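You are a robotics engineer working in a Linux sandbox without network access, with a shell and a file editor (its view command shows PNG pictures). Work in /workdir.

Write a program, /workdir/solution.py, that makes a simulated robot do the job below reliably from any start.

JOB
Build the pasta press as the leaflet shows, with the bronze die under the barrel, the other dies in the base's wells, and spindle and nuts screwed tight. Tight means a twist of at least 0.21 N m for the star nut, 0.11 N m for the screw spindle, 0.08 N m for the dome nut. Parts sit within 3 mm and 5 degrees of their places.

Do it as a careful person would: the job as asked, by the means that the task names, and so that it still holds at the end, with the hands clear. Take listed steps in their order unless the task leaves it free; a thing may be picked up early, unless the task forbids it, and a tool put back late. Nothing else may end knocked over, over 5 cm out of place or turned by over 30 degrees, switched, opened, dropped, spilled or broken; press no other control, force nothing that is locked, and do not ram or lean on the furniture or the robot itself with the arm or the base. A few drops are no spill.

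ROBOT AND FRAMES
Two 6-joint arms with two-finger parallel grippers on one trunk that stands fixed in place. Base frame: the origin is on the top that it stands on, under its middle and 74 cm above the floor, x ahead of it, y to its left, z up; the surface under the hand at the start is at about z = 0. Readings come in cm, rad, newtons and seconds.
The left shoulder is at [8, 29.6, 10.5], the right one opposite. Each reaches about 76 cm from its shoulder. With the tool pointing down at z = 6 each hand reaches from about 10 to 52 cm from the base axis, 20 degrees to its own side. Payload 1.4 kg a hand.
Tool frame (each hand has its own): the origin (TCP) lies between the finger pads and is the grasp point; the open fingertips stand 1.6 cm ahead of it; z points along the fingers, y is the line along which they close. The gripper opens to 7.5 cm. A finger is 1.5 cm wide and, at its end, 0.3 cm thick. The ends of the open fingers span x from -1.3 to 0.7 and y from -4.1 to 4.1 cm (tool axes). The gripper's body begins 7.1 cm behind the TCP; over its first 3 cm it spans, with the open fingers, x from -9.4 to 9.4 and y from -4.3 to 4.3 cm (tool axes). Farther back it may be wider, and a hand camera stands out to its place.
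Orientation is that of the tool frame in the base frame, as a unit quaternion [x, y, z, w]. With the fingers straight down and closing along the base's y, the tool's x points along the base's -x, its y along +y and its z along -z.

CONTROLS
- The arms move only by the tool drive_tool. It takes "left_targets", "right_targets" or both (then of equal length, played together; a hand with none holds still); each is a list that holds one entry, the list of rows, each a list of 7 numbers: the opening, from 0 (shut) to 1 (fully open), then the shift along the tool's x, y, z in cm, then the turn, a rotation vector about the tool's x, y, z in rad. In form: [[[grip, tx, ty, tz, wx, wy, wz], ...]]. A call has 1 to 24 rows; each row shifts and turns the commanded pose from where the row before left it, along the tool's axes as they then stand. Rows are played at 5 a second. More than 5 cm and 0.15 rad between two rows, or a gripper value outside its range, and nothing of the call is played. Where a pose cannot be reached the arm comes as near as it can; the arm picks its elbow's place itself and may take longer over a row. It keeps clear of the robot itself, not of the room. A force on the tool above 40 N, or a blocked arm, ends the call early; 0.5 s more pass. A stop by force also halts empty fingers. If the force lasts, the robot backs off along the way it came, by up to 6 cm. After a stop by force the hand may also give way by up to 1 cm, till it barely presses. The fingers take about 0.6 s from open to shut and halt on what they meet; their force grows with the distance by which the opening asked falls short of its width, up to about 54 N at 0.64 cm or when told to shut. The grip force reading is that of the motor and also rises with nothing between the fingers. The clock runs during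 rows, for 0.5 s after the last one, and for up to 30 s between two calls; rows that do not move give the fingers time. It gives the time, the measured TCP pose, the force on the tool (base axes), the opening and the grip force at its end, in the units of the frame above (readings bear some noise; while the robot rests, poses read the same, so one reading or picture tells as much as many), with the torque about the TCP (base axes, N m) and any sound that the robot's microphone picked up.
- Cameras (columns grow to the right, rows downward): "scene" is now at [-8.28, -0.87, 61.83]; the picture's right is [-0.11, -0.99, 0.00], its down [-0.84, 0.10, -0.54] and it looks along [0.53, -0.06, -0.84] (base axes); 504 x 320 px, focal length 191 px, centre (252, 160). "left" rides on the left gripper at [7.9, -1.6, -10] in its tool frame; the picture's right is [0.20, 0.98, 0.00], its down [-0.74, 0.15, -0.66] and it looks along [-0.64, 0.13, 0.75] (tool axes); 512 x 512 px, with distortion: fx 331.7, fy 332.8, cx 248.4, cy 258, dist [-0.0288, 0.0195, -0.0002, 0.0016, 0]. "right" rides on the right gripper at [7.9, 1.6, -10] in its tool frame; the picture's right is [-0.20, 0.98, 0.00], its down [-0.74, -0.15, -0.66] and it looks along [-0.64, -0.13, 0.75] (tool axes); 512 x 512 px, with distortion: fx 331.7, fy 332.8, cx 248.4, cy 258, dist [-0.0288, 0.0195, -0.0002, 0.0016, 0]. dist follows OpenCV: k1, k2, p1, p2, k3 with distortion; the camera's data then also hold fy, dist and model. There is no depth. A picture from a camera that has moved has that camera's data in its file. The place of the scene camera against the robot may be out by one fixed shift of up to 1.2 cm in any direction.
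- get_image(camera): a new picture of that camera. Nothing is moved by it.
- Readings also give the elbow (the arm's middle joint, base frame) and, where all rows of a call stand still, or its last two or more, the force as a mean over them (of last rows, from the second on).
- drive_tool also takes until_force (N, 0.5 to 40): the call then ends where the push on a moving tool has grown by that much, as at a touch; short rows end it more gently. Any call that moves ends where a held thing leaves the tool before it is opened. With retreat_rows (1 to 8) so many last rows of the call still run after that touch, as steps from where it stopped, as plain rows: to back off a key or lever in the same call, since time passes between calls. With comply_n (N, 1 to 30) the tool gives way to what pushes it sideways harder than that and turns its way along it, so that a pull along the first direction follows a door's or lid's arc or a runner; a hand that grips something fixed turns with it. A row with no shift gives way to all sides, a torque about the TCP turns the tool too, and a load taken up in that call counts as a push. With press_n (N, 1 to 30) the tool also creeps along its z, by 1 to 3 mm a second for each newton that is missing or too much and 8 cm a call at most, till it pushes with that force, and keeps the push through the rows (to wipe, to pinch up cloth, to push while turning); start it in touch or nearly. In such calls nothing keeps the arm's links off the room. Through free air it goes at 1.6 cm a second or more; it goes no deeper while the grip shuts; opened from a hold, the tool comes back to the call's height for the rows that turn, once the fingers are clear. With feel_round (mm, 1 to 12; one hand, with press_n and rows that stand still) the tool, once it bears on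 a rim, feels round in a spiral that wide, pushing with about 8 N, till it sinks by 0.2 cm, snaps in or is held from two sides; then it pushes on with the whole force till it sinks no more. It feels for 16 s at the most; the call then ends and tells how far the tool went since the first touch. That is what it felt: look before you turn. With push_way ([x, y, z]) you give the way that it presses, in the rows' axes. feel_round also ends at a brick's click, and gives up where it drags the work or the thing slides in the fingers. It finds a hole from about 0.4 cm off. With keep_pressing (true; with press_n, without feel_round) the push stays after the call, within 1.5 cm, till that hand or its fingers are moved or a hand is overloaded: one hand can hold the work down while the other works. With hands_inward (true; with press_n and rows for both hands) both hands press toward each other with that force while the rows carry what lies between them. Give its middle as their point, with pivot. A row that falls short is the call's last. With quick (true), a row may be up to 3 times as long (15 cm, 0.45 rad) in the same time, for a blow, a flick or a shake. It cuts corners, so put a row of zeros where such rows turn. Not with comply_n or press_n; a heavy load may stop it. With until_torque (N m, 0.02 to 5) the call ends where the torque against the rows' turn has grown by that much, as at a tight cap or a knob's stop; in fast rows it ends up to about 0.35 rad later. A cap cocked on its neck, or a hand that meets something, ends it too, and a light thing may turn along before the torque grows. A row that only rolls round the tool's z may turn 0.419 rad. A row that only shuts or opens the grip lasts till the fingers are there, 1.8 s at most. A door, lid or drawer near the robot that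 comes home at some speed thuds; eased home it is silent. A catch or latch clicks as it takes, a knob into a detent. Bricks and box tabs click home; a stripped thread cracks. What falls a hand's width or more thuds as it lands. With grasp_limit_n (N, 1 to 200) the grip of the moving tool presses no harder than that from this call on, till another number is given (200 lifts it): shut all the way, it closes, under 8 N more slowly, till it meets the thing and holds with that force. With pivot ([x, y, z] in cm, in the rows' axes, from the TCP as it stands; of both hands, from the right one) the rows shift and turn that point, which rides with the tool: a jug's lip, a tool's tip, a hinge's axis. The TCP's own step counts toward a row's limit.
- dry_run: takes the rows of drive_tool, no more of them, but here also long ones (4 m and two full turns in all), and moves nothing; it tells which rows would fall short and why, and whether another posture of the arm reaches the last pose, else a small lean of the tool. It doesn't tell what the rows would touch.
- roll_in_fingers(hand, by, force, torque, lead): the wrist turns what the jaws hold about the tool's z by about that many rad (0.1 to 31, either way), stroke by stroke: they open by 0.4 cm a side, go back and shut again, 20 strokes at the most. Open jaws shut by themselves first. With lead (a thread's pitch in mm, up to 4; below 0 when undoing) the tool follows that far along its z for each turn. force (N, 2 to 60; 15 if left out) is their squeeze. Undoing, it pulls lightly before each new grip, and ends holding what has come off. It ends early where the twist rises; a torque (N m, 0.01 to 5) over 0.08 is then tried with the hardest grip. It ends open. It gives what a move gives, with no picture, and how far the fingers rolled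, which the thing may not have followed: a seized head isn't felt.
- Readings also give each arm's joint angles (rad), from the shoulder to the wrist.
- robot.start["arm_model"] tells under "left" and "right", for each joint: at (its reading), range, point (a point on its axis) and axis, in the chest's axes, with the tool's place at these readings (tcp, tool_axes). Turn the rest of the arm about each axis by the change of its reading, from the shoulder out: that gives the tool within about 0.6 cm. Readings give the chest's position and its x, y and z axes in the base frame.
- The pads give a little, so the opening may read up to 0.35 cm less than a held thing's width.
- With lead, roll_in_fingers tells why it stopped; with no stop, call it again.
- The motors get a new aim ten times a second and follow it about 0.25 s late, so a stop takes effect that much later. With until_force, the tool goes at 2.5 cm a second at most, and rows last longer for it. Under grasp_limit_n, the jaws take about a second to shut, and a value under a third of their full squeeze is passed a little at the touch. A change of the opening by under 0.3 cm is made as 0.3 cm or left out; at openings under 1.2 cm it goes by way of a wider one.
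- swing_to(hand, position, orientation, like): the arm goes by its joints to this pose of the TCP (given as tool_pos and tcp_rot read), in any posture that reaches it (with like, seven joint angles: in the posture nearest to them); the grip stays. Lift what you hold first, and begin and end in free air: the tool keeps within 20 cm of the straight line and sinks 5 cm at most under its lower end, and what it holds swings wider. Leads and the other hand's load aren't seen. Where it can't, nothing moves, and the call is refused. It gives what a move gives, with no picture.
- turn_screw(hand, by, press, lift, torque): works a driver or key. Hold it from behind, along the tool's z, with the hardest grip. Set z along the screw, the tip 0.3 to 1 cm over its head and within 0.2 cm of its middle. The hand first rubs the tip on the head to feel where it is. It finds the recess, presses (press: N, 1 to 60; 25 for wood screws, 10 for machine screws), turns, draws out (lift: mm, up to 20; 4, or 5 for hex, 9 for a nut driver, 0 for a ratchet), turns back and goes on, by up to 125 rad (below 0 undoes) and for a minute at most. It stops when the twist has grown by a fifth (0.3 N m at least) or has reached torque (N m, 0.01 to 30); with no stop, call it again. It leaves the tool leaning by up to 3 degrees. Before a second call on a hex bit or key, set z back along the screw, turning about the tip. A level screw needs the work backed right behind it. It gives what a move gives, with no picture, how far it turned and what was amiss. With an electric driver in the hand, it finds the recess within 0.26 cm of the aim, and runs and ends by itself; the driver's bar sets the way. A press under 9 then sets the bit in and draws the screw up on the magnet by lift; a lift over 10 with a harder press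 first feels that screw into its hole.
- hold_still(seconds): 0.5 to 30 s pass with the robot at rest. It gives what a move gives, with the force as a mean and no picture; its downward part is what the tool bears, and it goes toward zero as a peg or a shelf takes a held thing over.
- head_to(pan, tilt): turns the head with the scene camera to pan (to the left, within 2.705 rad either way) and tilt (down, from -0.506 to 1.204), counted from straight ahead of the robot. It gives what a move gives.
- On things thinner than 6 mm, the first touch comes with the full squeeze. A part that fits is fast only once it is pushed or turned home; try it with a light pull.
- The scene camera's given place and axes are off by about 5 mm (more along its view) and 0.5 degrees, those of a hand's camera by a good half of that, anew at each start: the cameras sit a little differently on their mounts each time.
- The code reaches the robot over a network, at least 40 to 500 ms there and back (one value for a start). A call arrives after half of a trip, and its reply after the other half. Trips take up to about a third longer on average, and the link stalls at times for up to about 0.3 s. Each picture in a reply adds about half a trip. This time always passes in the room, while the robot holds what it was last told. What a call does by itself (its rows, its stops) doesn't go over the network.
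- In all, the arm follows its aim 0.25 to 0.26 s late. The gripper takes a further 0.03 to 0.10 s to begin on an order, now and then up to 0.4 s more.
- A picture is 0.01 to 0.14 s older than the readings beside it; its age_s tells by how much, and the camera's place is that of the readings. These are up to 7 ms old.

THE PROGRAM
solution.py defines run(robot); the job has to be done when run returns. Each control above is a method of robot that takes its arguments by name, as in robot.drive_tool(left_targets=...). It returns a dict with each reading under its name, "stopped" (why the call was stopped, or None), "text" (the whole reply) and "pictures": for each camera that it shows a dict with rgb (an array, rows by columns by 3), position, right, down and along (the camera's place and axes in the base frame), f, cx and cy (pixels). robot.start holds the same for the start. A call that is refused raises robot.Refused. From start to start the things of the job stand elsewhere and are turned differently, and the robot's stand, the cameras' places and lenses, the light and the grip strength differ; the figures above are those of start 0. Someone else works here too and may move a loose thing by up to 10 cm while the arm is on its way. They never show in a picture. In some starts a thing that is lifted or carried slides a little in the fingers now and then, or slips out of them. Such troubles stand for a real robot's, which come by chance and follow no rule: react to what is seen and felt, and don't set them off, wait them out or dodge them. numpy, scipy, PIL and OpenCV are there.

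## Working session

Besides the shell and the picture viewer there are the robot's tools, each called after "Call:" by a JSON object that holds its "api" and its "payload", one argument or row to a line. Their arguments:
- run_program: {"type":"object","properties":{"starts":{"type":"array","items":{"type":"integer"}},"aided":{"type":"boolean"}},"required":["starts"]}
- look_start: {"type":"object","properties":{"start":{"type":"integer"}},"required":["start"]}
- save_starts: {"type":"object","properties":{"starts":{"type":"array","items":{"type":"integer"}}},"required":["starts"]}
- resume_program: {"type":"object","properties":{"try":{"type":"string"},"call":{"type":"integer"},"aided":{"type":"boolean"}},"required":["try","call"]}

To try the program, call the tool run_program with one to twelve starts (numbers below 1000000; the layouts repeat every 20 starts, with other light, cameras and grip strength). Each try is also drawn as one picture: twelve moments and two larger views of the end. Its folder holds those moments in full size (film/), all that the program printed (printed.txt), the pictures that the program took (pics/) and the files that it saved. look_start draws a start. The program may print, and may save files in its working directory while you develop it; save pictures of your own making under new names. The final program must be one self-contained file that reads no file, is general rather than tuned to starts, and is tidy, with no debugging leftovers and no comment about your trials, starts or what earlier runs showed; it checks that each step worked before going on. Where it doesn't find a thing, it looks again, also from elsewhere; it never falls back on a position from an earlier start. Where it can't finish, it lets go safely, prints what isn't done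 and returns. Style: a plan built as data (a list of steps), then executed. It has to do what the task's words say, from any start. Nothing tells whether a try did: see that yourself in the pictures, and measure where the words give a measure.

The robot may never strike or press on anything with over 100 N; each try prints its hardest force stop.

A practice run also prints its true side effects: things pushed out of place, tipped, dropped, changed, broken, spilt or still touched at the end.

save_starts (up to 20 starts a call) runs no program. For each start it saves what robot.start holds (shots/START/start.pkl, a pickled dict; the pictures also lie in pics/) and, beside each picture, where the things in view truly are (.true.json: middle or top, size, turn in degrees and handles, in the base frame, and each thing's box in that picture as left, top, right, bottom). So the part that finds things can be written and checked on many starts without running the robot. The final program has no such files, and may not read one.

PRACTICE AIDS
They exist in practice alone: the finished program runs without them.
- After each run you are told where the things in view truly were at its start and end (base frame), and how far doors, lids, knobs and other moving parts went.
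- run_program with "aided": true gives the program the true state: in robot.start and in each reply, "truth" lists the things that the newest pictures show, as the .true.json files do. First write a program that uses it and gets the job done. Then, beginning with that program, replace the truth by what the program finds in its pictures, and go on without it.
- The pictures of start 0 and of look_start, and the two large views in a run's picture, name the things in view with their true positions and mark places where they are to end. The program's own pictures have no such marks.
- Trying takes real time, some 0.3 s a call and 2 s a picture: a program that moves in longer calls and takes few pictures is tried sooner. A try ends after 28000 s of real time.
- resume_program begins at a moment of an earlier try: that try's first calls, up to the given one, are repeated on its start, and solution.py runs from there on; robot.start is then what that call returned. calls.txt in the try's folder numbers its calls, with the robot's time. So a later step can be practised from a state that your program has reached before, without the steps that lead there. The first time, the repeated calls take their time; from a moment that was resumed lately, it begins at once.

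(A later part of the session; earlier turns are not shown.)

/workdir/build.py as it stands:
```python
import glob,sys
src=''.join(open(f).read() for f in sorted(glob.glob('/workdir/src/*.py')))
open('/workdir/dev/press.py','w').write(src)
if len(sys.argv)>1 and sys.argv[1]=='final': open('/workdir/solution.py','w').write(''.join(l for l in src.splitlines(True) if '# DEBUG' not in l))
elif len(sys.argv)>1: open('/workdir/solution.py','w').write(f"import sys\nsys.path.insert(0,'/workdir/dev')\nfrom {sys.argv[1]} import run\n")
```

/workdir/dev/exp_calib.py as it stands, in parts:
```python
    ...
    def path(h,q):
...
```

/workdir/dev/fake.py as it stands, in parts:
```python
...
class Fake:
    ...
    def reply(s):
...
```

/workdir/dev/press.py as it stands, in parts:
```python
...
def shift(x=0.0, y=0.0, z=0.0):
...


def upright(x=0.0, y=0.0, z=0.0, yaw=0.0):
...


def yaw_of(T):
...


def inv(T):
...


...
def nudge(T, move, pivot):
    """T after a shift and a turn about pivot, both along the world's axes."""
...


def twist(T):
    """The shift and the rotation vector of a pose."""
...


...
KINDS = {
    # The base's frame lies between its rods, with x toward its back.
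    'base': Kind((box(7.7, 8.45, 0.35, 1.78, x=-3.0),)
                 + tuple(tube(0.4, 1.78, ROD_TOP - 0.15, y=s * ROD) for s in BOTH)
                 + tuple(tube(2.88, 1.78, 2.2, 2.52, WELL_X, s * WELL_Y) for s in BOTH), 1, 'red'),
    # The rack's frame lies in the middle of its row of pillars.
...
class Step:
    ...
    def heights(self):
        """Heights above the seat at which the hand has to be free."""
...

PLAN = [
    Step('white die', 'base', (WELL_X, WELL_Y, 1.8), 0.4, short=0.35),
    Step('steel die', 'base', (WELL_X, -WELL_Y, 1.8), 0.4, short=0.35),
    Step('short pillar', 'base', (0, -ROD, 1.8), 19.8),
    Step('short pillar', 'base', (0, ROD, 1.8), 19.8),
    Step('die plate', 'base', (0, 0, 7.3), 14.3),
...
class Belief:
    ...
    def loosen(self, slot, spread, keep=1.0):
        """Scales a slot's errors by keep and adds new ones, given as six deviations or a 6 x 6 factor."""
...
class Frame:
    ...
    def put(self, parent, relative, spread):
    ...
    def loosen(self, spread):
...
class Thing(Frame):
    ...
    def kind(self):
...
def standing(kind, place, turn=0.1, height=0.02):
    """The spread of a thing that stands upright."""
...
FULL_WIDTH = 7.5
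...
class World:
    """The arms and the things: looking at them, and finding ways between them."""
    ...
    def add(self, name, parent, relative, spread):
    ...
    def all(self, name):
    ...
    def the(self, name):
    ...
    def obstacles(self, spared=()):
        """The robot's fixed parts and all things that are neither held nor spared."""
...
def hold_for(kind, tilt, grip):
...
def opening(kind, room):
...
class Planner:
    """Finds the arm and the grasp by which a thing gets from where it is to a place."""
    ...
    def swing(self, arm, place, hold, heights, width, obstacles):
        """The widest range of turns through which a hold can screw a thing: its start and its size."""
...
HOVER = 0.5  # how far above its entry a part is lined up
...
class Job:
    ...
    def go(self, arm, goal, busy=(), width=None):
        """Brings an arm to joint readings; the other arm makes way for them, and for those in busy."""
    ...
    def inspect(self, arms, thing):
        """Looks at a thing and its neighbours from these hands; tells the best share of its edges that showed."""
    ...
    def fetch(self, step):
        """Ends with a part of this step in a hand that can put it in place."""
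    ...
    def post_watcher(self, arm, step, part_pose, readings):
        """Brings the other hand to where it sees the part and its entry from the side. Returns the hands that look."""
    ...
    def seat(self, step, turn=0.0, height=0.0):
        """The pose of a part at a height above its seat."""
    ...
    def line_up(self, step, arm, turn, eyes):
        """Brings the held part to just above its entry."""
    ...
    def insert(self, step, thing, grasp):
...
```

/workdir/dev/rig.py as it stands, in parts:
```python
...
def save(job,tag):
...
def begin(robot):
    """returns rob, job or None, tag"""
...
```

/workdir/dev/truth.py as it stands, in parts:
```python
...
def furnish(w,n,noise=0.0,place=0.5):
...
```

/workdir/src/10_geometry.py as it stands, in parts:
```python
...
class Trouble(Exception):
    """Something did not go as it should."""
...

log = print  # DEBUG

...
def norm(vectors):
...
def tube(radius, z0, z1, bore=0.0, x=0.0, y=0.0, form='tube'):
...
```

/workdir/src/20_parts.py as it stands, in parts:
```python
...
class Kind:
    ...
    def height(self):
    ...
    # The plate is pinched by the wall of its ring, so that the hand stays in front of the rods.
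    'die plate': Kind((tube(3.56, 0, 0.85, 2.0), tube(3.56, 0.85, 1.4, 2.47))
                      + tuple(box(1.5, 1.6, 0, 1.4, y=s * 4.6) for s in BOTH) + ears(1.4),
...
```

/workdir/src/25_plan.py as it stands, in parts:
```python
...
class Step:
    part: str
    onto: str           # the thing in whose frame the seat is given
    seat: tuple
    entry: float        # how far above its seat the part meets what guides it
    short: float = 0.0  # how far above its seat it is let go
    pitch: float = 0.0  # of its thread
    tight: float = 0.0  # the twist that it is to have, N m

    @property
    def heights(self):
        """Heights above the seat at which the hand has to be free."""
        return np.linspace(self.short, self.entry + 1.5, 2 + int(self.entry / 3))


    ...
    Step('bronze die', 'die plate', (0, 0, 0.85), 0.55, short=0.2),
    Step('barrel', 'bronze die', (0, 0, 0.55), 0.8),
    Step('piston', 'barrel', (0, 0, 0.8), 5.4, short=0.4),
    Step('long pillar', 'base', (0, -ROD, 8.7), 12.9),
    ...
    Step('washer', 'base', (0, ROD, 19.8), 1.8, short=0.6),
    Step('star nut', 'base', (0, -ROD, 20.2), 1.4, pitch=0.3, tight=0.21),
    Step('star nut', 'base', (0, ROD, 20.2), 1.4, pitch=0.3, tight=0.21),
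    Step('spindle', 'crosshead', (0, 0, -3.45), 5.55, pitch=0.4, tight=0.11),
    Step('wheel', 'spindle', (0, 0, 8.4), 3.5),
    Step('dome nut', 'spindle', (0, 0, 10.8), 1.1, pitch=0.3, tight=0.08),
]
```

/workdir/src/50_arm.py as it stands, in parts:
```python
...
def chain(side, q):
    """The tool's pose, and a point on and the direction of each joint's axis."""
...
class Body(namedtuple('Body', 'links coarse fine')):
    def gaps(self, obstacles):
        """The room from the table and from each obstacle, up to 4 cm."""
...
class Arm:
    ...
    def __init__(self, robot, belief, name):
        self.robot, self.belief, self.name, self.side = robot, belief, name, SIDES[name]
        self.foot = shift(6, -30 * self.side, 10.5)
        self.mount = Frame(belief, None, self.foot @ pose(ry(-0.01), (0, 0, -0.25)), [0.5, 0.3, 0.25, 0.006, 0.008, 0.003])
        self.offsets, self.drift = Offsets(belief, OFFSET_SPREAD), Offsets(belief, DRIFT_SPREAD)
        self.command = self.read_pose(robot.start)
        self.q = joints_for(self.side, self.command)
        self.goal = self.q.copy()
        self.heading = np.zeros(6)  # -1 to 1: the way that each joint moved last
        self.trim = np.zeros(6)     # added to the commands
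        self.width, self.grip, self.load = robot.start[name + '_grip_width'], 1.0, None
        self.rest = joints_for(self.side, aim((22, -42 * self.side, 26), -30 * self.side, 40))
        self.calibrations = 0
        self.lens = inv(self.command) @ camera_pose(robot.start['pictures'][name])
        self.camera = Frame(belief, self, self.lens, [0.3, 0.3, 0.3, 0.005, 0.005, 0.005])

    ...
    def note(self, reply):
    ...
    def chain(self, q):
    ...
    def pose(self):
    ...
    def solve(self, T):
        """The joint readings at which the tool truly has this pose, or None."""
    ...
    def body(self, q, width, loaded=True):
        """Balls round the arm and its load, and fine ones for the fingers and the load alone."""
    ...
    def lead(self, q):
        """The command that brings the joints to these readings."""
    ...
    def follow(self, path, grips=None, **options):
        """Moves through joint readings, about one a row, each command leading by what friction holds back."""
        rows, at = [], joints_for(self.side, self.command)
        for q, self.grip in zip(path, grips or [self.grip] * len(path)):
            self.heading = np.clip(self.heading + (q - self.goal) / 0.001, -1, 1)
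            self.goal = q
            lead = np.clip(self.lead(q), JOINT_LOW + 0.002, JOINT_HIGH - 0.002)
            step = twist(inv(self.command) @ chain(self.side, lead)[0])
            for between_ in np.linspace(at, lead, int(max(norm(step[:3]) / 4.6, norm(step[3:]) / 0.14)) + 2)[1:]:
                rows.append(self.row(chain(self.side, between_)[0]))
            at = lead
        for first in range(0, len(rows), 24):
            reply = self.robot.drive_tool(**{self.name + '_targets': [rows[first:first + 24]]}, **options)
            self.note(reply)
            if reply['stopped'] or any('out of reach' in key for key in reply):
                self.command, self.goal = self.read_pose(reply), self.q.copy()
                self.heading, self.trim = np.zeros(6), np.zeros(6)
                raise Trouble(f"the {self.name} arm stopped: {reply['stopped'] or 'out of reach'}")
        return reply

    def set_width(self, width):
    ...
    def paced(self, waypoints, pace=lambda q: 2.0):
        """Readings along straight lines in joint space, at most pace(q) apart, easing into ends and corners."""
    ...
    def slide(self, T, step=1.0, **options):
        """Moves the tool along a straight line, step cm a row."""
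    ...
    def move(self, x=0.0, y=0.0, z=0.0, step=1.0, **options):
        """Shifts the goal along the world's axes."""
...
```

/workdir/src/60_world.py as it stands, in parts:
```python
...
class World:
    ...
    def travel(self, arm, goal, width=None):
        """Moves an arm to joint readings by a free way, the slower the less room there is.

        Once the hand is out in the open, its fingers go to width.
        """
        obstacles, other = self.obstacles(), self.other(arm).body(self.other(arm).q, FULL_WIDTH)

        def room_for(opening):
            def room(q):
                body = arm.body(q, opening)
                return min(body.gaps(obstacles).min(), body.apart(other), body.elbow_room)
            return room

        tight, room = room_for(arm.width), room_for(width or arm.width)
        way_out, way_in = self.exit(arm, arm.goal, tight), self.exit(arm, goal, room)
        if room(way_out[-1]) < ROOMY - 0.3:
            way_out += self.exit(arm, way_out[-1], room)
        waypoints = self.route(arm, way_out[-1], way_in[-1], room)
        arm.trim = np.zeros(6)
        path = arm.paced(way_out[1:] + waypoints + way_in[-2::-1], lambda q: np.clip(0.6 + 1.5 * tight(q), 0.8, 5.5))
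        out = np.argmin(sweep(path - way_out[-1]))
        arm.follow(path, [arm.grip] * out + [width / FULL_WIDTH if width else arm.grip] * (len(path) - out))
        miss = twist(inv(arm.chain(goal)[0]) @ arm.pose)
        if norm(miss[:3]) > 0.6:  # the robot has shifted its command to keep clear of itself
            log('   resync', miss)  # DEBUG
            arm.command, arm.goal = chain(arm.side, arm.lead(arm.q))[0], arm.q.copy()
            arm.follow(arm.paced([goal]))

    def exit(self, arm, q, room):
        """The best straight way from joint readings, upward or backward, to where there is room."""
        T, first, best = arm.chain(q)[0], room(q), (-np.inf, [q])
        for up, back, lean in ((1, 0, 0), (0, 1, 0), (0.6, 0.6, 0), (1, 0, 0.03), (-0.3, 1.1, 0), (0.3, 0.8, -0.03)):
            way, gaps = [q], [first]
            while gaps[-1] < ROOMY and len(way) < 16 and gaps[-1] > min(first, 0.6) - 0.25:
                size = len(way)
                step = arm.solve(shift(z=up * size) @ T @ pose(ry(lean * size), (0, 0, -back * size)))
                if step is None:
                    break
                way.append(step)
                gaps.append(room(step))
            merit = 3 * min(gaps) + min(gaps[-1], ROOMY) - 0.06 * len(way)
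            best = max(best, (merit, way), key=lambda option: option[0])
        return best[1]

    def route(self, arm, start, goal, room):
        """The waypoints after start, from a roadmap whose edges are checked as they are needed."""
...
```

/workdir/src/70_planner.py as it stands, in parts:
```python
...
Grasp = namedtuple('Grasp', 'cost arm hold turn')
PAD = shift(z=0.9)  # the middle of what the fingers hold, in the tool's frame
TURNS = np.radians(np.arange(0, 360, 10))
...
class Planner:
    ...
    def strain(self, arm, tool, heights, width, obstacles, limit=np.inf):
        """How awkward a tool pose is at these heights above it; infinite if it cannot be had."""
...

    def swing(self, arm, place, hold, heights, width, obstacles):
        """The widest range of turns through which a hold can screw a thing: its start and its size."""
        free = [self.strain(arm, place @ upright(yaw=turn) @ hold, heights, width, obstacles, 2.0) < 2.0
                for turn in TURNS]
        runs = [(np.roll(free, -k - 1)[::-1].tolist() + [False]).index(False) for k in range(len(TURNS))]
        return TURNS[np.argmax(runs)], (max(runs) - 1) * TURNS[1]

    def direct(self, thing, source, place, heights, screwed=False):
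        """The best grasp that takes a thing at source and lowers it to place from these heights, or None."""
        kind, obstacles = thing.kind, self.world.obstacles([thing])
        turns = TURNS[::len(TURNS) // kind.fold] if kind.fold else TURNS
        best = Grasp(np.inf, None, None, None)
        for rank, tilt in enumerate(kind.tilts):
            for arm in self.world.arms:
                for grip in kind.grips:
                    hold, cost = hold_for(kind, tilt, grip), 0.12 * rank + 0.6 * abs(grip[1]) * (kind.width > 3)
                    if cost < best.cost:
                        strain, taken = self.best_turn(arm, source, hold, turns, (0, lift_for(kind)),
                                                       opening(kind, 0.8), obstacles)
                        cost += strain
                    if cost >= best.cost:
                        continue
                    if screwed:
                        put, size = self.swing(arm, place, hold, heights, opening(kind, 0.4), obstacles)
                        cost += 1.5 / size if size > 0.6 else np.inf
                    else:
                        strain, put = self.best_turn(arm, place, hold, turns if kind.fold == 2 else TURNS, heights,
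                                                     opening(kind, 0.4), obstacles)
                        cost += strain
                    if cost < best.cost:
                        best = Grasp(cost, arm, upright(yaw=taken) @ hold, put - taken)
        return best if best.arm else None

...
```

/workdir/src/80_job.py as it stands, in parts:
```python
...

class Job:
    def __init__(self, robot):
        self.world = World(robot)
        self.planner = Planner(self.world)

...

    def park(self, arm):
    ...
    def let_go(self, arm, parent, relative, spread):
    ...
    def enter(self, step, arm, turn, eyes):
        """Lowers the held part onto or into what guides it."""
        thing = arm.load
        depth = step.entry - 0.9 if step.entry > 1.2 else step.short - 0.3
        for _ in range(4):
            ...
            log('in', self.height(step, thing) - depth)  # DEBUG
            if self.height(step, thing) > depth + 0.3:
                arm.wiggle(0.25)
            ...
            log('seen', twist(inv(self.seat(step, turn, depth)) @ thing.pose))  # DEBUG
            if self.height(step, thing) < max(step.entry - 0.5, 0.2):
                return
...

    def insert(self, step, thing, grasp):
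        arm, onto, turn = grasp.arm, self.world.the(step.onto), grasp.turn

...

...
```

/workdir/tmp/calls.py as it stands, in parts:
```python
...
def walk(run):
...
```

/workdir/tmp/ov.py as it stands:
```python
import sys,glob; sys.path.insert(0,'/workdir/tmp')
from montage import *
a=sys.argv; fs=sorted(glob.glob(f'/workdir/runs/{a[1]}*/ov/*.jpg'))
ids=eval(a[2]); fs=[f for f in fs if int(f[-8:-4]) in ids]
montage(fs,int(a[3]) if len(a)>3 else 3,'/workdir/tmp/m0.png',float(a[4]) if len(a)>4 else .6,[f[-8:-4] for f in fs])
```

```bash
cd /workdir && cat > tmp/a.py <<'E'
from calls import *
sys.path.insert(0,'dev'); from fake import *
np.set_printoptions(precision=3,suppress=True,linewidth=200)
w=World(Fake(1)); a=w.arms[0]; O=w.obstacles()
for name,h,k,r,n,qs,q in walk('017_start101'):
    if h=='left' and 13<n<23:
        print(n,'cmd-q',(qs[-1]-q),'elbow',min(a.body(x,7.5).elbow_room for x in qs).round(1),'stand',min(a.body(x,7.5).gaps(O).min() for x in qs).round(1),'t',r['t'],len(qs),r['left_force'],twist(inv(chain(-1,qs[-1])[0])@chain(-1,q)[0]))
E
python tmp/a.py; python - <<'E'
import cv2; im=cv2.imread('/workdir/runs/017_start101/film.png'); print(im.shape)
E
```

```text
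14 cmd-q [-0.002 -0.008  0.019 -0.031  0.006 -0.018] elbow 2.7 stand 2.4 t 48.1 24 [-0.2, 1.7, 3.8] [ 0.079 -0.016 -0.294  0.001  0.019 -0.005]
15 cmd-q [-0.011 -0.015  0.018 -0.027 -0.007 -0.029] elbow 0.7 stand 1.3 t 49.4 3 [-0.8, 2.0, 3.5] [ 0.039 -0.065 -0.218 -0.005  0.016 -0.011]
16 cmd-q [ 0.028  0.02  -0.015 -0.021  0.025 -0.016] elbow -0.3 stand 0.3 t 50.5 12 [2.1, -1.4, 2.5] [ 0.838  0.397  0.005 -0.006  0.022 -0.021]
17 cmd-q [ 0.019  0.019 -0.013 -0.005  0.016 -0.016] elbow 0.7 stand 1.3 t 53.6 12 [2.6, -2.1, 2.3] [ 0.398  0.189  0.014 -0.001  0.005 -0.025]
18 cmd-q [ 0.024  0.031 -0.059  0.014  0.042 -0.004] elbow 1.1 stand 1.6 t 55.7 7 [-2.2, 0.8, -4.2] [ 1.685  0.264  0.586  0.009  0.033 -0.01 ]
19 cmd-q [ 0.034  0.019 -0.017 -0.023  0.043 -0.031] elbow 4.2 stand 2.5 t 58.8 12 [-1.0, 1.1, 2.9] [ 1.019  0.44   0.061 -0.002  0.039 -0.038]
20 cmd-q [ 0.016  0.015 -0.057  0.012  0.016 -0.007] elbow 2.9 stand 2.7 t 61.9 12 [0.8, -0.1, -3.1] [ 1.654  0.445  0.772 -0.013  0.029  0.002]
21 cmd-q [ 0.022  0.025 -0.091  0.017  0.008 -0.036] elbow 5.0 stand 2.8 t 67.4 24 [-2.2, -3.9, -3.6] [ 2.732  0.785  0.212 -0.012  0.047 -0.053]
22 cmd-q [ 0.019  0.028 -0.103  0.025 -0.004 -0.032] elbow 23.2 stand 4.0 t 70.3 11 [-3.4, -6.9, -2.1] [ 2.917  0.256 -0.398 -0.011  0.045 -0.061]
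(1000, 1280, 3)
```

```bash
cd /workdir && cat > tmp/a.py <<'E'
import sys; sys.path.insert(0,'dev')
from fake import *
from truth import *
for s in (1,0,5):
    w=World(Fake(s)); furnish(w,s); P=Planner(w)
    for st in PLAN:
        c=[t for t in w.all(st.part) if not t.mounted]
        t=c[0] if c else w.add(st.part,None,shift(0,100),np.zeros(6)); onto=w.the(st.onto); place=onto.pose@shift(*st.seat)
        if st.pitch:
            O=w.obstacles([t])
            for a in w.arms:
                print(s,st.part,a.name,[(tilt,int(np.degrees(P.swing(a,place,hold_for(t.kind,tilt,t.kind.grips[0]),(0,st.entry),opening(t.kind,.5),O)[1]))) for tilt in (20,30,40,50,60,70,80,90)])
        t.put(onto,shift(*st.seat),np.zeros(6)); t.mounted=True
E
python tmp/a.py; python tmp/ov.py 020 "[188,213,243,280,403,478]" 3 0.5
```

```text
1 star nut left [(20, -10), (30, 80), (40, 110), (50, 100), (60, 90), (70, 100), (80, 80), (90, 40)]
1 star nut right [(20, -10), (30, 50), (40, 90), (50, 110), (60, 119), (70, 119), (80, 119), (90, 110)]
1 star nut left [(20, 40), (30, 90), (40, 100), (50, 110), (60, 119), (70, 110), (80, 110), (90, 90)]
1 star nut right [(20, -10), (30, -10), (40, -10), (50, 59), (60, 70), (70, 70), (80, 50), (90, 29)]
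1 spindle left [(20, -10), (30, 40), (40, 80), (50, 40), (60, 29), (70, 40), (80, 29), (90, 20)]
1 spindle right [(20, -10), (30, -10), (40, -10), (50, 29), (60, 20), (70, 29), (80, 29), (90, 20)]
1 dome nut left [(20, -10), (30, 20), (40, 80), (50, 100), (60, 100), (70, 110), (80, 110), (90, 100)]
1 dome nut right [(20, -10), (30, -10), (40, -10), (50, 70), (60, 100), (70, 110), (80, 119), (90, 119)]
0 star nut left [(20, -10), (30, -10), (40, -10), (50, -10), (60, 20), (70, 29), (80, 29), (90, 0)]
0 star nut right [(20, 10), (30, 90), (40, 110), (50, 110), (60, 100), (70, 100), (80, 100), (90, 59)]
0 star nut left [(20, -10), (30, -10), (40, 70), (50, 100), (60, 119), (70, 119), (80, 130), (90, 110)]
0 star nut right [(20, 29), (30, 90), (40, 110), (50, 110), (60, 110), (70, 110), (80, 100), (90, 70)]
0 spindle left [(20, -10), (30, -10), (40, -10), (50, 10), (60, 20), (70, -10), (80, -10), (90, -10)]
0 spindle right [(20, -10), (30, 50), (40, 80), (50, 59), (60, 40), (70, 40), (80, 40), (90, 40)]
0 dome nut left [(20, -10), (30, -10), (40, -10), (50, -10), (60, 70), (70, 100), (80, 119), (90, 119)]
0 dome nut right [(20, -10), (30, 29), (40, 70), (50, 90), (60, 110), (70, 110), (80, 110), (90, 90)]
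5 star nut left [(20, -10), (30, 80), (40, 100), (50, 100), (60, 90), (70, 90), (80, 80), (90, 29)]
5 star nut right [(20, -10), (30, 80), (40, 110), (50, 110), (60, 119), (70, 119), (80, 119), (90, 110)]
5 star nut left [(20, 29), (30, 90), (40, 110), (50, 110), (60, 110), (70, 110), (80, 110), (90, 90)]
5 star nut right [(20, -10), (30, -10), (40, 59), (50, 70), (60, 70), (70, 70), (80, 50), (90, 29)]
5 spindle left [(20, -10), (30, 50), (40, 90), (50, 40), (60, 29), (70, 29), (80, 29), (90, 20)]
5 spindle right [(20, -10), (30, -10), (40, 59), (50, 40), (60, 20), (70, 20), (80, 20), (90, 10)]
5 dome nut left [(20, -10), (30, 29), (40, 70), (50, 90), (60, 110), (70, 110), (80, 110), (90, 90)]
5 dome nut right [(20, -10), (30, -10), (40, 50), (50, 90), (60, 110), (70, 119), (80, 119), (90, 110)]
```

View /workdir/tmp/m0.png

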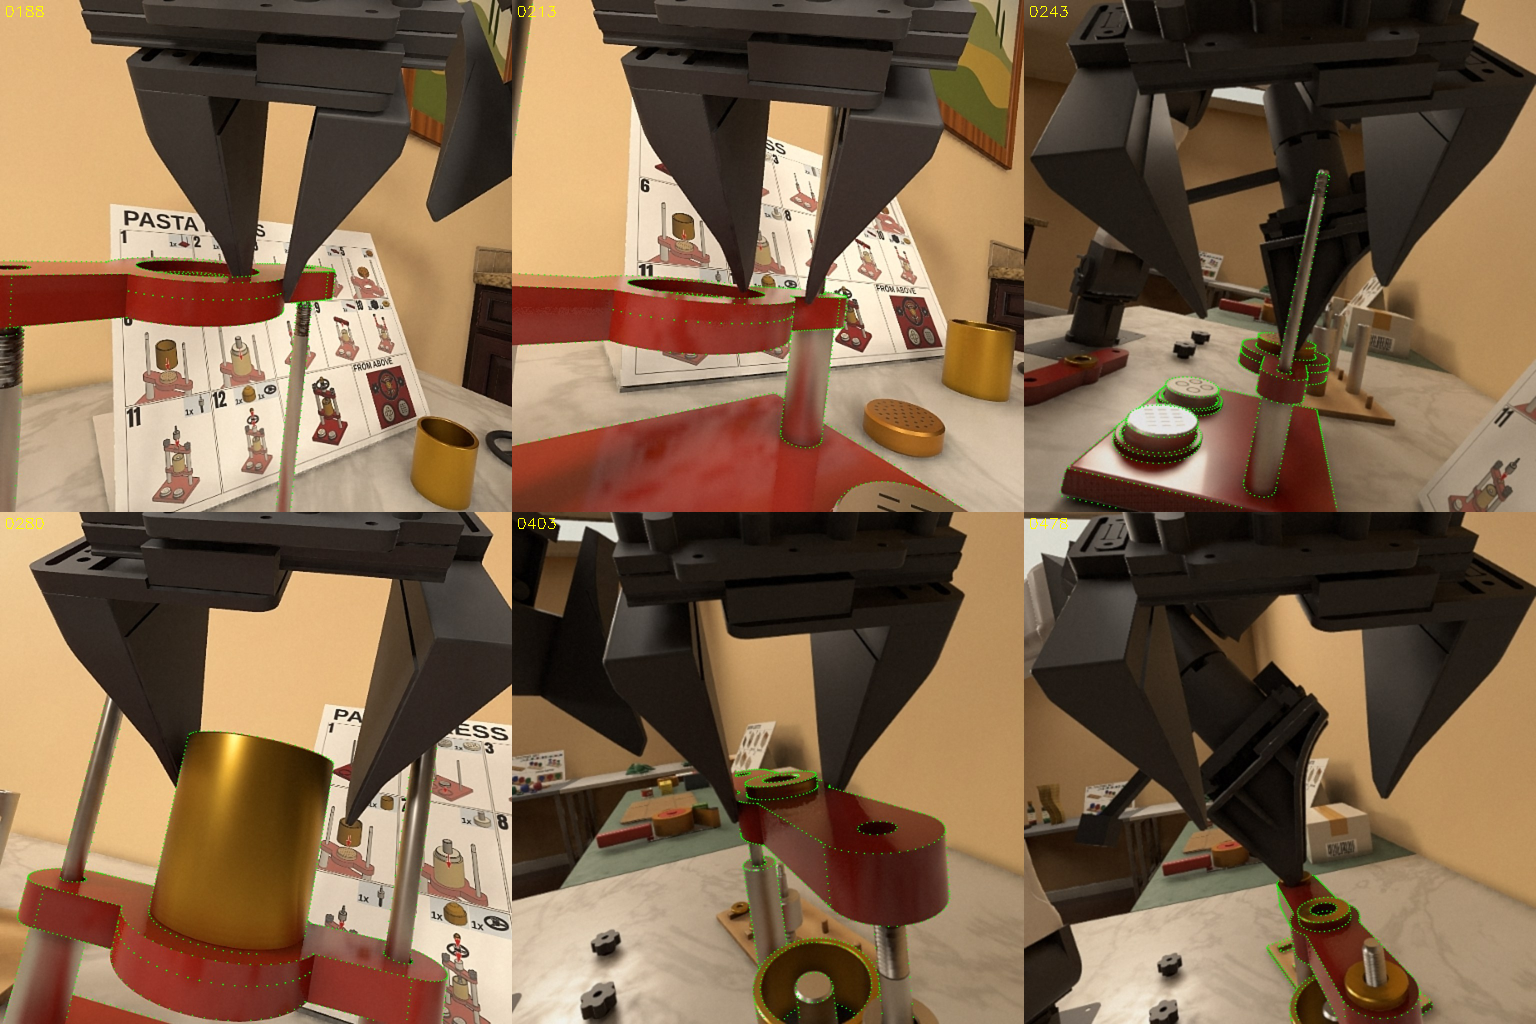

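```bash
cd /workdir && python - <<'E'
s=open('src/20_parts.py').read()
s=s.replace("tube(3.56, 0, 0.85, 2.0), tube(3.56, 0.85, 1.4, 2.47)","tube(3.56, 0, 1.4, 2.47), tube(2.5, 0, 0.85, 2.0)")
open('src/20_parts.py','w').write(s)
s=open('src/10_geometry.py').read()
s=s.replace('''log = print''','''class Halted(Trouble):
    """The robot ended a move early."""


log = print''')
open('src/10_geometry.py','w').write(s)
s=open('src/50_arm.py').read()
s=s.replace("""                self.heading, self.trim = np.zeros(6), np.zeros(6)
                raise Trouble(f"the {self.name} arm stopped: {reply['stopped'] or 'out of reach'}")
        return reply
""","""                self.heading, self.trim, self.adrift = np.zeros(6), np.zeros(6), True
                raise Halted(f"the {self.name} arm {reply['stopped'] or 'fell short'}")
        return reply

    def realign(self):
        \"\"\"Sets the command anew, which a stop has left known only roughly.\"\"\"
        T = chain(self.side, self.lead(self.goal))[0]
        position, orientation = T[:3, 3].round(2), Rotation.from_matrix(T[:3, :3]).as_quat().round(4)
        self.note(self.robot.swing_to(hand=self.name, position=position.tolist(), orientation=orientation.tolist(),
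                                      like=np.insert(self.goal, 2, 0).tolist()))
        self.command, self.adrift = pose(Rotation.from_quat(orientation).as_matrix(), position), False
""")
s=s.replace("        self.width, self.grip, self.load =","        self.adrift = False\n        self.width, self.grip, self.load =")
open('src/50_arm.py','w').write(s)
s=open('src/60_world.py').read()
a=s.index("        if norm(miss[:3]) > 0.6:"); b=s.index("    def exit(")
s=s[:a]+"""        log('   travel', arm.name, miss)  # DEBUG

"""+s[b:]
s=s.replace("        miss = twist(inv(arm.chain(goal)[0]) @ arm.pose)\n","        miss = twist(inv(arm.chain(goal)[0]) @ arm.pose)  # DEBUG\n")
s=s.replace("""        waypoints = self.route(arm, way_out[-1], way_in[-1], room)
        arm.trim = np.zeros(6)
        path = arm.paced(way_out[1:] + waypoints + way_in[-2::-1], lambda q: np.clip(0.6 + 1.5 * tight(q), 0.8, 5.5))
""","""        waypoints = self.route(arm, way_out[-1], way_in[-1], room)
        arm.trim = np.zeros(6)
        if arm.adrift:
            arm.follow(arm.paced(way_out, lambda q: 1.0))
            arm.realign()
            way_out = way_out[-1:]
        path = arm.paced(way_out[1:] + waypoints + way_in[-2::-1], lambda q: np.clip(0.6 + 1.5 * tight(q), 0.8, 5.5))
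""")
open('src/60_world.py','w').write(s)
E
cat > dev/exp_nut.py <<'E'
from rig import *
def tr(rob,name):
    return [(t['centre'],t['foot_top_z'],t['yaw'],t['tilt']) for t in rob.truth if t['name']==name and t['centre'][2]>10]
def run(robot):
    rob,job,k,cfg=begin(robot); w=job.world
    for a in w.arms: a.adrift=True
    try:
        step=PLAN[13]; thing,grasp=job.fetch(step); arm=grasp.arm; turn=grasp.turn
        def tool(h,t=turn): return job.seat(step,t,h)@inv(thing.relative)
        readings=[q for q in (arm.solve(tool(h)) for h in step.heights[::-1]) if q is not None]
        start,size=job.planner.swing(arm,job.seat(step,0),inv(thing.relative),(0,step.entry),3.9,w.obstacles([thing]))
        log('swing',np.degrees([turn,start,size])); turn=start
        job.go(arm,arm.solve(tool(step.heights[-1],turn)),readings)
        readings+=[arm.solve(tool(0,turn-x)) for x in np.linspace(0,size,4)]
        eyes=job.post_watcher(arm,step,job.seat(step,turn,step.entry+HOVER),readings)
        job.line_up(step,arm,turn,eyes); log('truth',tr(rob,'star nut'),job.height(step,thing))
        save(job,(thing,arm,turn,size,eyes))
        arm.move(z=-1.5,step=0.25); job.inspect(eyes,thing); log('down',tr(rob,'star nut'),job.height(step,thing),rob.last[arm.name+'_force'])
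        for n in range(16):
            h=job.height(step,thing)
            try:
                r=arm.follow([arm.solve(tool(h-0.25,t)) for t in np.linspace(turn,turn-size,18)],until_torque=0.3)
            except Halted as e:
                log('HALT',e,rob.last['text'][:400]); job.inspect(eyes,thing); log('truth',tr(rob,'star nut')); break
            m=twist(inv(job.seat(step,turn-size,h))@thing.pose); job.inspect(eyes[1:],thing)
            log('stroke',n,m,tr(rob,'star nut'),r[arm.name+'_force'],r[arm.name+'_wrist_torque'],r[arm.name+'_grip_width'],[l for l in r['text'].split('\n') if 'sound' in l or 'heard' in l])
            h=job.height(step,thing)
            arm.follow([arm.solve(tool(h,turn-size))]*2,[4.4/7.5]*2)
            arm.follow([arm.solve(tool(h,t)) for t in np.linspace(turn-size,turn,16)])
            log('  back',twist(inv(job.seat(step,turn,h))@thing.pose))
            arm.set_width(0)
    except Exception: log(traceback.format_exc()[-900:])
E
python build.py exp_nut; echo '{"resume":["020_start101",478]}' > dev/cfg.json
```

```text
(no output)
```

Call:
{"api": "resume_program", "payload": {
  "try": "020_start101",
  "call": 478,
  "aided": true
}}

```text
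start 101: the program ran to its end; ended at 1280 s after 121 calls; force stops 0; side effects: pp nut is still touched; picture: runs/021_start101/film.png
truly, at the start (base frame, cm): press base middle [31.0, 10.1, 10.8], turned -87.0 degrees; short pillar middle [42.7, 36.8, 3.6], turned -77.0 degrees; long pillar middle [41.5, 42.2, 5.6], turned -77.0 degrees; brass washer middle [35.5, 40.8, 1.8], turned -77.0 degrees; short pillar middle [45.2, 26.1, 3.6], turned -77.0 degrees; long pillar middle [43.9, 31.4, 5.6], turned -77.0 degrees; brass washer middle [36.7, 35.4, 1.8], turned -77.0 degrees; die plate middle [17.4, -11.3, 0.7], turned -121.0 degrees; crosshead bar middle [13.4, 16.6, 1.1], turned -91.0 degrees; bronze die middle [34.0, -4.5, 0.7], turned -110.0 degrees; white die middle [34.0, -12.7, 0.7], turned -85.0 degrees; brass barrel middle [36.3, -20.2, 3.1], turned -91.0 degrees; nylon piston middle [27.4, -25.3, 2.5], turned -108.0 degrees; hand wheel middle [33.0, -35.9, 1.2], turned -86.0 degrees; star nut middle [18.8, 32.4, 1.0], turned -78.0 degrees; screw spindle middle [38.2, 27.4, 6.8], turned -77.0 degrees
truly, at the end (base frame, cm): press base middle [31.0, 10.0, 10.8], turned -87.0 degrees; short pillar middle [34.2, 3.9, 4.6], turned -115.0 degrees; long pillar middle [34.3, 4.0, 13.5], turned -109.0 degrees; brass washer middle [34.2, 4.0, 20.0], turned -137.0 degrees; short pillar middle [33.7, 16.3, 4.6], turned 176.0 degrees; long pillar middle [33.8, 16.3, 13.5], turned -67.0 degrees; brass washer middle [33.7, 16.4, 20.0], turned -107.0 degrees; die plate middle [34.0, 10.1, 8.0], turned -87.0 degrees; crosshead bar middle [34.0, 10.2, 19.3], turned -87.0 degrees; white die middle [26.5, 13.4, 2.5], turned -76.0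 degrees; steel die middle [26.8, 6.2, 2.5], turned -148.0 degrees; brass barrel middle [34.2, 10.0, 11.8], turned -28.0 degrees; nylon piston middle [34.1, 10.1, 12.1], turned -47.0 degrees; hand wheel middle [33.0, -35.9, 1.2], turned -86.0 degrees; star nut middle [34.3, 4.0, 21.5], turned -179.0 degrees; star nut middle [17.8, 42.8, 1.0], turned -114.0 degrees
```

```bash
cd /workdir && grep -v "look\|approach" runs/021_start101/log.txt | cut -c1-260
```

```text
 478 1007.8 staged left 0.61 [22.58 -8.42]
 481 1017.1    travel left [0.1 -1.0 -1.6 mm 0.5 -0.0 0.1 deg]
 487 1025.1 gripped 2.75 off [0.9 -0.3 0.6 mm -0.0 0.3 0.2 deg]
 491 1034.8    travel right [-0.6 0.8 -0.7 mm -0.1 0.1 -0.1 deg]
 493 1044.0    travel left [-0.2 0.5 0.4 mm -0.2 0.2 -0.1 deg]
 498 1049.1 direct left 0.96 35.00
 499 1053.4    travel left [-0.1 0.0 0.5 mm 0.2 0.4 -0.1 deg]
 506 1063.3 gripped 2.75 off [-0.2 -0.5 -0.4 mm 0.0 -0.2 -0.1 deg]
 507 1065.6 swing [330. 330. 100.]
 508 1071.3    travel left [-1.8 -0.8 1.2 mm -0.0 -0.1 -0.1 deg]
 510 1079.6    travel right [0.3 -0.1 0.6 mm -0.0 0.2 0.3 deg]
 516 1086.3 miss [0.1 0.6 -0.5 mm -0.0 0.3 0.2 deg] sd [0.3 0.2 0.2 mm 0.3 0.3 0.5 deg]
 516 1086.3 truth [([34.3, 4.1, 23.0], [22.0, 24.0], -117.0, 1)] 1.85
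 516 1086.3 SAVED (<press.Thing object at 0x7f21f4085250>, <press.Arm object at 0x7f21f408d6a0>, np.float64(5.759586531581287), np.float64(1.7453292519943295), [<press.Arm object at 0x7f21f408d6a0>, <press.Arm object at 0x7f21f3e00690>])
 519 1089.8 down [([34.2, 4.1, 22.4], [21.3, 23.4], -117.0, 1)] 1.36 [2.7, -3.0, 8.1]
 521 1095.8 stroke 0 [0.8 -0.5 -2.4 mm -0.4 0.3 1.7 deg] [([34.2, 3.9, 22.3], [21.3, 23.3], 143.0, 1)] [-5.4, 2.5, -5.6] [0.03, -0.09, 0.08] 2.75 []
 523 1101.5   back [2.3 -1.4 0.3 mm -0.2 -0.2 -2.1 deg]
 526 1107.8 stroke 1 [0.6 -0.5 0.1 mm -0.1 0.1 2.0 deg] [([34.3, 4.0, 21.9], [20.9, 22.9], 43.0, 0)] [-6.4, 1.8, 0.1] [0.17, 0.01, 0.08] 3.10 []
 528 1113.6   back [1.8 0.1 4.4 mm -0.4 -0.7 -1.9 deg]
 531 1120.5 stroke 2 [1.8 -0.7 0.1 mm -0.3 -0.6 1.9 deg] [([34.3, 4.0, 21.9], [20.9, 22.9], -54.0, 0)] [-4.6, 1.8, 0.4] [0.02, 0.37, 0.1] 3.10 []
 533 1126.2   back [3.4 0.5 4.7 mm -0.5 -0.8 -1.8 deg]
 536 1132.2 stroke 3 [1.7 0.4 -0.0 mm -0.3 -0.2 2.1 deg] [([34.3, 4.0, 21.8], [20.8, 22.8], -155.0, 0)] [-4.4, 1.8, 0.2] [0.26, 0.26, 0.11] 2.75 []
 538 1137.9   back [3.2 -2.1 5.1 mm -0.6 -1.0 -1.9 deg]
 541 1143.5 stroke 4 [0.3 -0.8 0.2 mm -0.5 0.0 2.3 deg] [([34.3, 4.0, 21.8], [20.8, 22.8], 105.0, 0)] [-5.1, 2.0, 0.8] [0.2, 0.31, 0.08] 3.12 []
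 543 1149.3   back [2.6 -0.3 5.0 mm -0.6 -0.7 -2.0 deg]
 546 1155.3 stroke 5 [1.0 -0.1 0.1 mm -0.5 -0.3 2.3 deg] [([34.3, 4.0, 21.8], [20.8, 22.8], 8.0, 0)] [-4.5, 2.1, 0.3] [0.0, 0.26, 0.07] 3.08 []
 548 1161.0   back [2.8 -0.5 5.4 mm -0.5 -0.8 -1.8 deg]
 551 1168.3 stroke 6 [0.4 -0.3 0.2 mm -0.2 -0.4 1.9 deg] [([34.3, 4.0, 21.7], [20.7, 22.7], -95.0, 0)] [-4.1, 0.9, 0.3] [0.05, 0.19, 0.13] 2.73 []
 553 1174.0   back [2.7 -0.4 6.2 mm -0.5 -0.9 -1.9 deg]
 556 1179.5 stroke 7 [1.1 -0.1 0.2 mm -0.6 -0.6 2.8 deg] [([34.3, 4.0, 21.7], [20.7, 22.7], 166.0, 0)] [-4.7, 1.6, 0.5] [0.15, 0.46, 0.1] 3.12 []
 558 1185.2   back [1.5 -1.1 5.7 mm -0.6 -0.9 -1.9 deg]
 561 1190.8 stroke 8 [-1.9 -2.5 0.1 mm -0.7 0.3 2.8 deg] [([34.3, 4.0, 21.7], [20.7, 22.7], 87.0, 0)] [-4.8, 3.2, -0.5] [0.22, 0.25, 0.11] 2.75 []
 563 1196.4   back [2.8 -0.4 5.8 mm -0.7 -1.0 -1.9 deg]
 566 1202.9 stroke 9 [1.0 -0.2 0.1 mm -0.7 -0.6 2.9 deg] [([34.3, 4.0, 21.6], [20.6, 22.6], -13.0, 0)] [-4.6, 2.7, 0.0] [0.19, 0.46, 0.12] 3.15 []
 568 1208.8   back [2.6 -1.6 6.4 mm -0.6 -1.1 -1.8 deg]
 571 1214.5 stroke 10 [-0.6 -1.9 -0.3 mm -0.4 -0.0 2.5 deg] [([34.3, 4.0, 21.6], [20.6, 22.6], -94.0, 0)] [-4.3, 2.5, -0.2] [0.18, 0.4, 0.11] 2.73 []
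 573 1220.1   back [2.8 -0.2 5.0 mm -0.6 -1.0 -2.0 deg]
 576 1226.2 stroke 11 [1.1 -0.1 0.2 mm -0.5 -0.8 2.8 deg] [([34.3, 4.0, 21.6], [20.6, 22.6], 166.0, 0)] [-3.8, 2.1, -0.2] [0.14, 0.42, 0.1] 3.12 []
 578 1231.8   back [2.3 -1.8 5.5 mm -0.7 -1.1 -1.9 deg]
 581 1237.4 stroke 12 [-1.1 -1.8 0.1 mm -0.7 -0.2 3.0 deg] [([34.3, 4.0, 21.5], [20.5, 22.5], 86.0, 0)] [-5.2, 2.2, -1.0] [0.15, 0.4, 0.13] 2.73 []
 583 1243.1   back [2.9 0.1 6.4 mm -0.6 -1.0 -1.6 deg]
 586 1248.7 stroke 13 [1.4 0.3 -0.2 mm -0.5 -0.8 3.2 deg] [([34.3, 4.0, 21.5], [20.5, 22.5], -14.0, 0)] [-4.1, 1.8, 0.4] [0.14, 0.42, 0.1] 3.12 []
 588 1254.3   back [2.7 -1.1 6.3 mm -0.6 -1.2 -1.6 deg]
 591 1260.3 stroke 14 [-0.7 -2.0 0.1 mm -0.8 -0.2 3.1 deg] [([34.3, 4.0, 21.5], [20.5, 22.5], -94.0, 0)] [-4.0, 2.9, 0.2] [0.15, 0.41, 0.09] 2.73 []
 593 1266.3   back [2.6 0.1 6.7 mm -0.6 -1.0 -1.5 deg]
 596 1272.3 stroke 15 [1.2 0.3 -0.0 mm -0.8 -0.6 2.8 deg] [([34.3, 4.0, 21.4], [20.4, 22.4], 166.0, 0)] [-3.9, 1.3, 0.6] [0.13, 0.44, 0.09] 3.12 []
 598 1278.3   back [2.8 -1.2 7.0 mm -0.8 -1.0 -1.8 deg]
```

```bash
cd /workdir && python - <<'E'
s=open('src/25_plan.py').read()
s=s.replace("""    pitch: float = 0.0  # of its thread
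""","""    bite: float = 0.0   # how far above its seat its thread takes
    pitch: float = 0.0  # of that thread
""")
s=s.replace("1.4, pitch=0.3,","1.4, bite=0.7, pitch=0.125,").replace("5.55, pitch=0.4","5.55, bite=2.0, pitch=0.3").replace("1.1, pitch=0.3","1.1, bite=0.5, pitch=0.1").replace("(0, 0, -3.45)","(0, 0, -3.45)")
s=s.replace("Step('barrel', 'bronze die', (0, 0, 0.55), 0.8)","Step('barrel', 'base', (0, 0, 8.7), 0.85)").replace("(0, 0, 0.8), 5.4, short=0.4","(0, 0, 0.85), 5.35, short=0.4")
open('src/25_plan.py','w').write(s)
s=open('src/70_planner.py').read()
a=s.index("    def swing("); b=s.index("    def direct(")
s=s[:a]+'''    def swing(self, arm, place, hold, heights, width, obstacles):
        """The widest range of turns through which a hold can screw a thing: its start and its size."""
        free = [self.strain(arm, place @ upright(yaw=turn) @ hold, heights, width, obstacles, 2.4) < 2.4
                for turn in TURNS]
        runs = [(np.roll(free, -k - 1)[::-1].tolist() + [False]).index(False) for k in range(len(TURNS))]
        return TURNS[np.argmax(runs)], (max(runs) - 1) * TURNS[1]

    def stroke(self, thing, place, heights, at_hand):
        """The best way to screw a thing that stands on its thread, if need be with the arm that is not at hand."""
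        kind, obstacles, strokes = thing.kind, self.world.obstacles([thing]), []
        for arm in self.world.arms:
            for tilt in (40, 50, 60, 30, 70):
                hold = hold_for(kind, tilt, kind.grips[0])
                strokes.append(Stroke(arm, hold, *self.swing(arm, place, hold, heights, opening(kind, TURNING), obstacles)))
        best = max(strokes, key=lambda stroke: min(stroke.size, 2.1) + 0.25 * (stroke.arm is at_hand))
        if best.size < 0.3:
            raise Trouble(f'no hand can turn the {thing.name}')
        return best

'''+s[b:]
s=s.replace("PAD = shift","""# A stroke turns a thing clockwise, by size, from the turn start.
Stroke = namedtuple('Stroke', 'arm hold start size')
TURNING = 0.75  # the room beside a thing for each finger, as the hand swings back round it
PAD = shift""")
open('src/70_planner.py','w').write(s)
s=open('src/80_job.py').read()
s=s.replace("depth = step.entry - 0.9 if step.entry > 1.2 else step.short - 0.3","depth = max(step.entry - 0.9, step.bite - 0.3, step.short - 0.3)")
s=s.replace("if self.height(step, thing) > depth + 0.3:","if self.height(step, thing) > max(depth, step.bite, step.short) + 0.25:")
s=s.replace("if self.height(step, thing) < max(step.entry - 0.5, 0.2):","if self.height(step, thing) < max(step.entry - 0.55, 0.2):")
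a=s.index("    def insert(")
s=s[:a]+'''    def present(self, step, thing, grasp):
        """Carries a part to its entry and starts it there. Returns the hands that look at it."""
        arm, hold = grasp.arm, inv(thing.relative)
        readings = [arm.solve(self.seat(step, grasp.turn, height) @ hold) for height in step.heights[::-1]]
        if step.pitch:
            readings += [arm.solve(self.seat(step, grasp.turn - turn, step.bite) @ hold) for turn in (0.5, 1.0)]
        busy = [q for q in readings if q is not None]
        self.go(arm, readings[0], busy)
        eyes = self.post_watcher(arm, step, self.seat(step, grasp.turn, step.entry + HOVER), busy)
        self.enter(step, arm, grasp.turn, eyes)
        return eyes

    def insert(self, step, thing, grasp):
        arm, onto, turn = grasp.arm, self.world.the(step.onto), grasp.turn

        def tool(height):
            return self.seat(step, turn, height) @ inv(thing.relative)
        eyes = self.present(step, thing, grasp)
        if step.entry > 1.2:
            arm.slide(tool(step.short + 0.5), step=0.6, until_force=15)
            arm.slide(tool(step.short - 0.15), step=0.3)
            log('down', twist(inv(self.seat(step, turn, step.short)) @ thing.pose))  # DEBUG
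        self.let_go(arm, onto, shift(*step.seat) @ upright(yaw=turn), [0.1, 0.1, 0.2, 0.02, 0.02, 0.01])
        share = self.inspect(eyes, thing)
        log('check', share, twist(inv(self.seat(step, turn)) @ thing.pose))  # DEBUG
        thing.put(onto, upright(*thing.relative[:2, 3], step.seat[2], yaw_of(thing.relative)),
                  standing(thing.kind, 0.04, 0.005))
        thing.mounted = True
        self.world.the('base').loosen(standing(KINDS['base'], 0.03, 0.003, 0))

    # Screwing.

    def arc(self, step, stroke, height, turns):
        """The joint readings for some turns of a stroke."""
        path = [stroke.arm.solve(self.seat(step, turn, height) @ stroke.hold) for turn in turns]
        if any(q is None for q in path):
            raise Trouble(f'the {stroke.arm.name} arm cannot turn the {step.part}')
        return path

    def turn(self, step, stroke, height, pace):
        """Makes a stroke with the part in the fingers. Tells whether it came to a stop."""
        turns = stroke.start - stroke.size * eased(stroke.size / pace)
        try:
            stroke.arm.follow(self.arc(step, stroke, height, turns), until_torque=step.tight + 0.12)
        except Halted:
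            return True
        return False

    def take_again(self, step, stroke, height):
        """Opens the fingers, swings them back to the start of a stroke and shuts them."""
        arm, kind = stroke.arm, KINDS[step.part]
        path = self.arc(step, stroke, height, stroke.start - stroke.size * eased(stroke.size / 0.13)[::-1])
        path = [arm.goal] + path + self.arc(step, stroke, height, [stroke.start] * 3)
        arm.follow(path, [opening(kind, TURNING) / FULL_WIDTH] * (len(path) - 1) + [0.0])

    def do(self, step):
        self.insert(step, *self.fetch(step))
'''
s=s.replace('''class Job:''','''def eased(count):
    """Shares of a way, up to 1, for a move that takes count rows at full speed, but starts and ends gently."""
    steps = np.array([0.5] + [1] * int(count) + [0.5])
    return np.cumsum(steps) / steps.sum()


class Job:''')
open('src/80_job.py','w').write(s)
E
cat > dev/exp_nut.py <<'E'
from rig import *
def tr(rob,name):
    return [(t['centre'],t['foot_top_z'],t['yaw'],t['tilt']) for t in rob.truth if t['name']==name and t['centre'][2]>10]
def extra(r): return [l for l in r['text'].split('\n') if not l.startswith(('t:','left_','right_','chest','head pan')) and 'joints allow' not in l]
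def run(robot):
    rob,job,k,cfg=begin(robot); w=job.world
    try:
        step=PLAN[13]; thing,arm,turn,size,eyes=k; name='star nut'
        job.enter(step,arm,turn,eyes); log('truth',tr(rob,name))
        h=step.bite; s=Stroke(arm,inv(thing.relative),turn,1.0)
        log(job.turn(step,s,h-0.3,0.1)); job.inspect(eyes,thing); log('truth',tr(rob,name),job.height(step,thing))
        job.let_go(arm,w.the(step.onto),shift(*step.seat)@upright(z=h,yaw=turn-1),[.05,.05,.2,.02,.02,.1]); job.inspect(eyes,thing); log('truth',tr(rob,name),job.height(step,thing))
        job.park(eyes[1]); h=job.height(step,thing)
        s=job.planner.stroke(thing,job.seat(step),(0,h),arm); arm=s.arm; log(arm.name,np.degrees(np.arccos(-s.hold[2,2])),np.degrees(s.size))
        job.go(arm,job.arc(step,s,h,[s.start])[0],width=opening(thing.kind,TURNING)); arm.set_width(0)
        for n in range(30):
            stop=job.turn(step,s,h,0.13 if h>0.2 else 0.07); r=rob.last
            h-=step.pitch*s.size/2/np.pi
            if stop or n%4==3:
                thing.loosen([0,0,.05,0,0,.5]); job.inspect([arm],thing); log('   ',h,job.height(step,thing),tr(rob,name))
            log('stroke',n,stop,twist(inv(job.seat(step,s.start-s.size,h)@s.hold)@arm.pose),r[arm.name+'_force'],r[arm.name+'_wrist_torque'],r[arm.name+'_grip_width'],extra(r))
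            if stop: break
            job.take_again(step,s,h)
        save(job,(thing,s))
        for lim in (0.33,0.33,0.5,0.7,1.0,1.4,2.0):
            T=arm.chain(arm.goal)[0]; c=thing.pose[:3,3]; y0=yaw_of(arm.pose@inv(s.hold))
            try: arm.follow([arm.solve(nudge(T,np.array([0,0,0,0,0,-a]),c)) for a in np.arange(1,13)*0.025],until_torque=lim)
            except Halted: pass
            r=rob.last; job.inspect([arm],thing); log('more',lim,np.degrees(yaw_of(arm.pose@inv(s.hold))-y0),r[arm.name+'_wrist_torque'],r[arm.name+'_grip_width'],extra(r),tr(rob,name))
    except Exception: log(traceback.format_exc()[-900:])
E
python build.py exp_nut; echo '{"resume":["021_start101",516]}' > dev/cfg.json
```

```text
(no output)
```

Call:
{"api": "resume_program", "payload": {
  "try": "021_start101",
  "call": 516,
  "aided": true
}}

```text
start 101: the program ran to its end; ended at 1153 s after 35 calls; force stops 0; side effects: pp nut is still touched; picture: runs/022_start101/film.png
truly, at the start (base frame, cm): press base middle [31.0, 10.1, 10.8], turned -87.0 degrees; short pillar middle [42.7, 36.8, 3.6], turned -77.0 degrees; long pillar middle [41.5, 42.2, 5.6], turned -77.0 degrees; brass washer middle [35.5, 40.8, 1.8], turned -77.0 degrees; short pillar middle [45.2, 26.1, 3.6], turned -77.0 degrees; long pillar middle [43.9, 31.4, 5.6], turned -77.0 degrees; brass washer middle [36.7, 35.4, 1.8], turned -77.0 degrees; die plate middle [17.4, -11.3, 0.7], turned -121.0 degrees; crosshead bar middle [13.4, 16.6, 1.1], turned -91.0 degrees; bronze die middle [34.0, -4.5, 0.7], turned -110.0 degrees; white die middle [34.0, -12.7, 0.7], turned -85.0 degrees; brass barrel middle [36.3, -20.2, 3.1], turned -91.0 degrees; nylon piston middle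 [27.4, -25.3, 2.5], turned -108.0 degrees; hand wheel middle [33.0, -35.9, 1.2], turned -86.0 degrees; star nut middle [18.8, 32.4, 1.0], turned -78.0 degrees; screw spindle middle [38.2, 27.4, 6.8], turned -77.0 degrees
truly, at the end (base frame, cm): press base middle [31.0, 10.1, 10.8], turned -87.0 degrees; short pillar middle [34.2, 3.9, 4.6], turned -115.0 degrees; long pillar middle [34.3, 4.0, 13.5], turned -109.0 degrees; brass washer middle [34.2, 4.0, 20.0], turned -137.0 degrees; short pillar middle [33.7, 16.3, 4.6], turned 176.0 degrees; long pillar middle [33.8, 16.4, 13.5], turned -67.0 degrees; brass washer middle [33.6, 16.4, 20.0], turned -107.0 degrees; die plate middle [34.0, 10.1, 8.0], turned -87.0 degrees; crosshead bar middle [34.0, 10.2, 19.3], turned -87.0 degrees; white die middle [26.5, 13.4, 2.5], turned -76.0 degrees; steel die middle [26.8, 6.2, 2.5], turned -148.0 degrees; brass barrel middle [34.2, 10.0, 11.8], turned -28.0 degrees; nylon piston middle [34.1, 10.1, 12.1], turned -47.0 degrees; hand wheel middle [33.0, -35.9, 1.2], turned -86.0 degrees; star nut middle [34.3, 4.0, 21.9], turned 83.0 degrees; screw spindle middle [38.2, 27.3, 6.8], turned -77.0 degrees
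```

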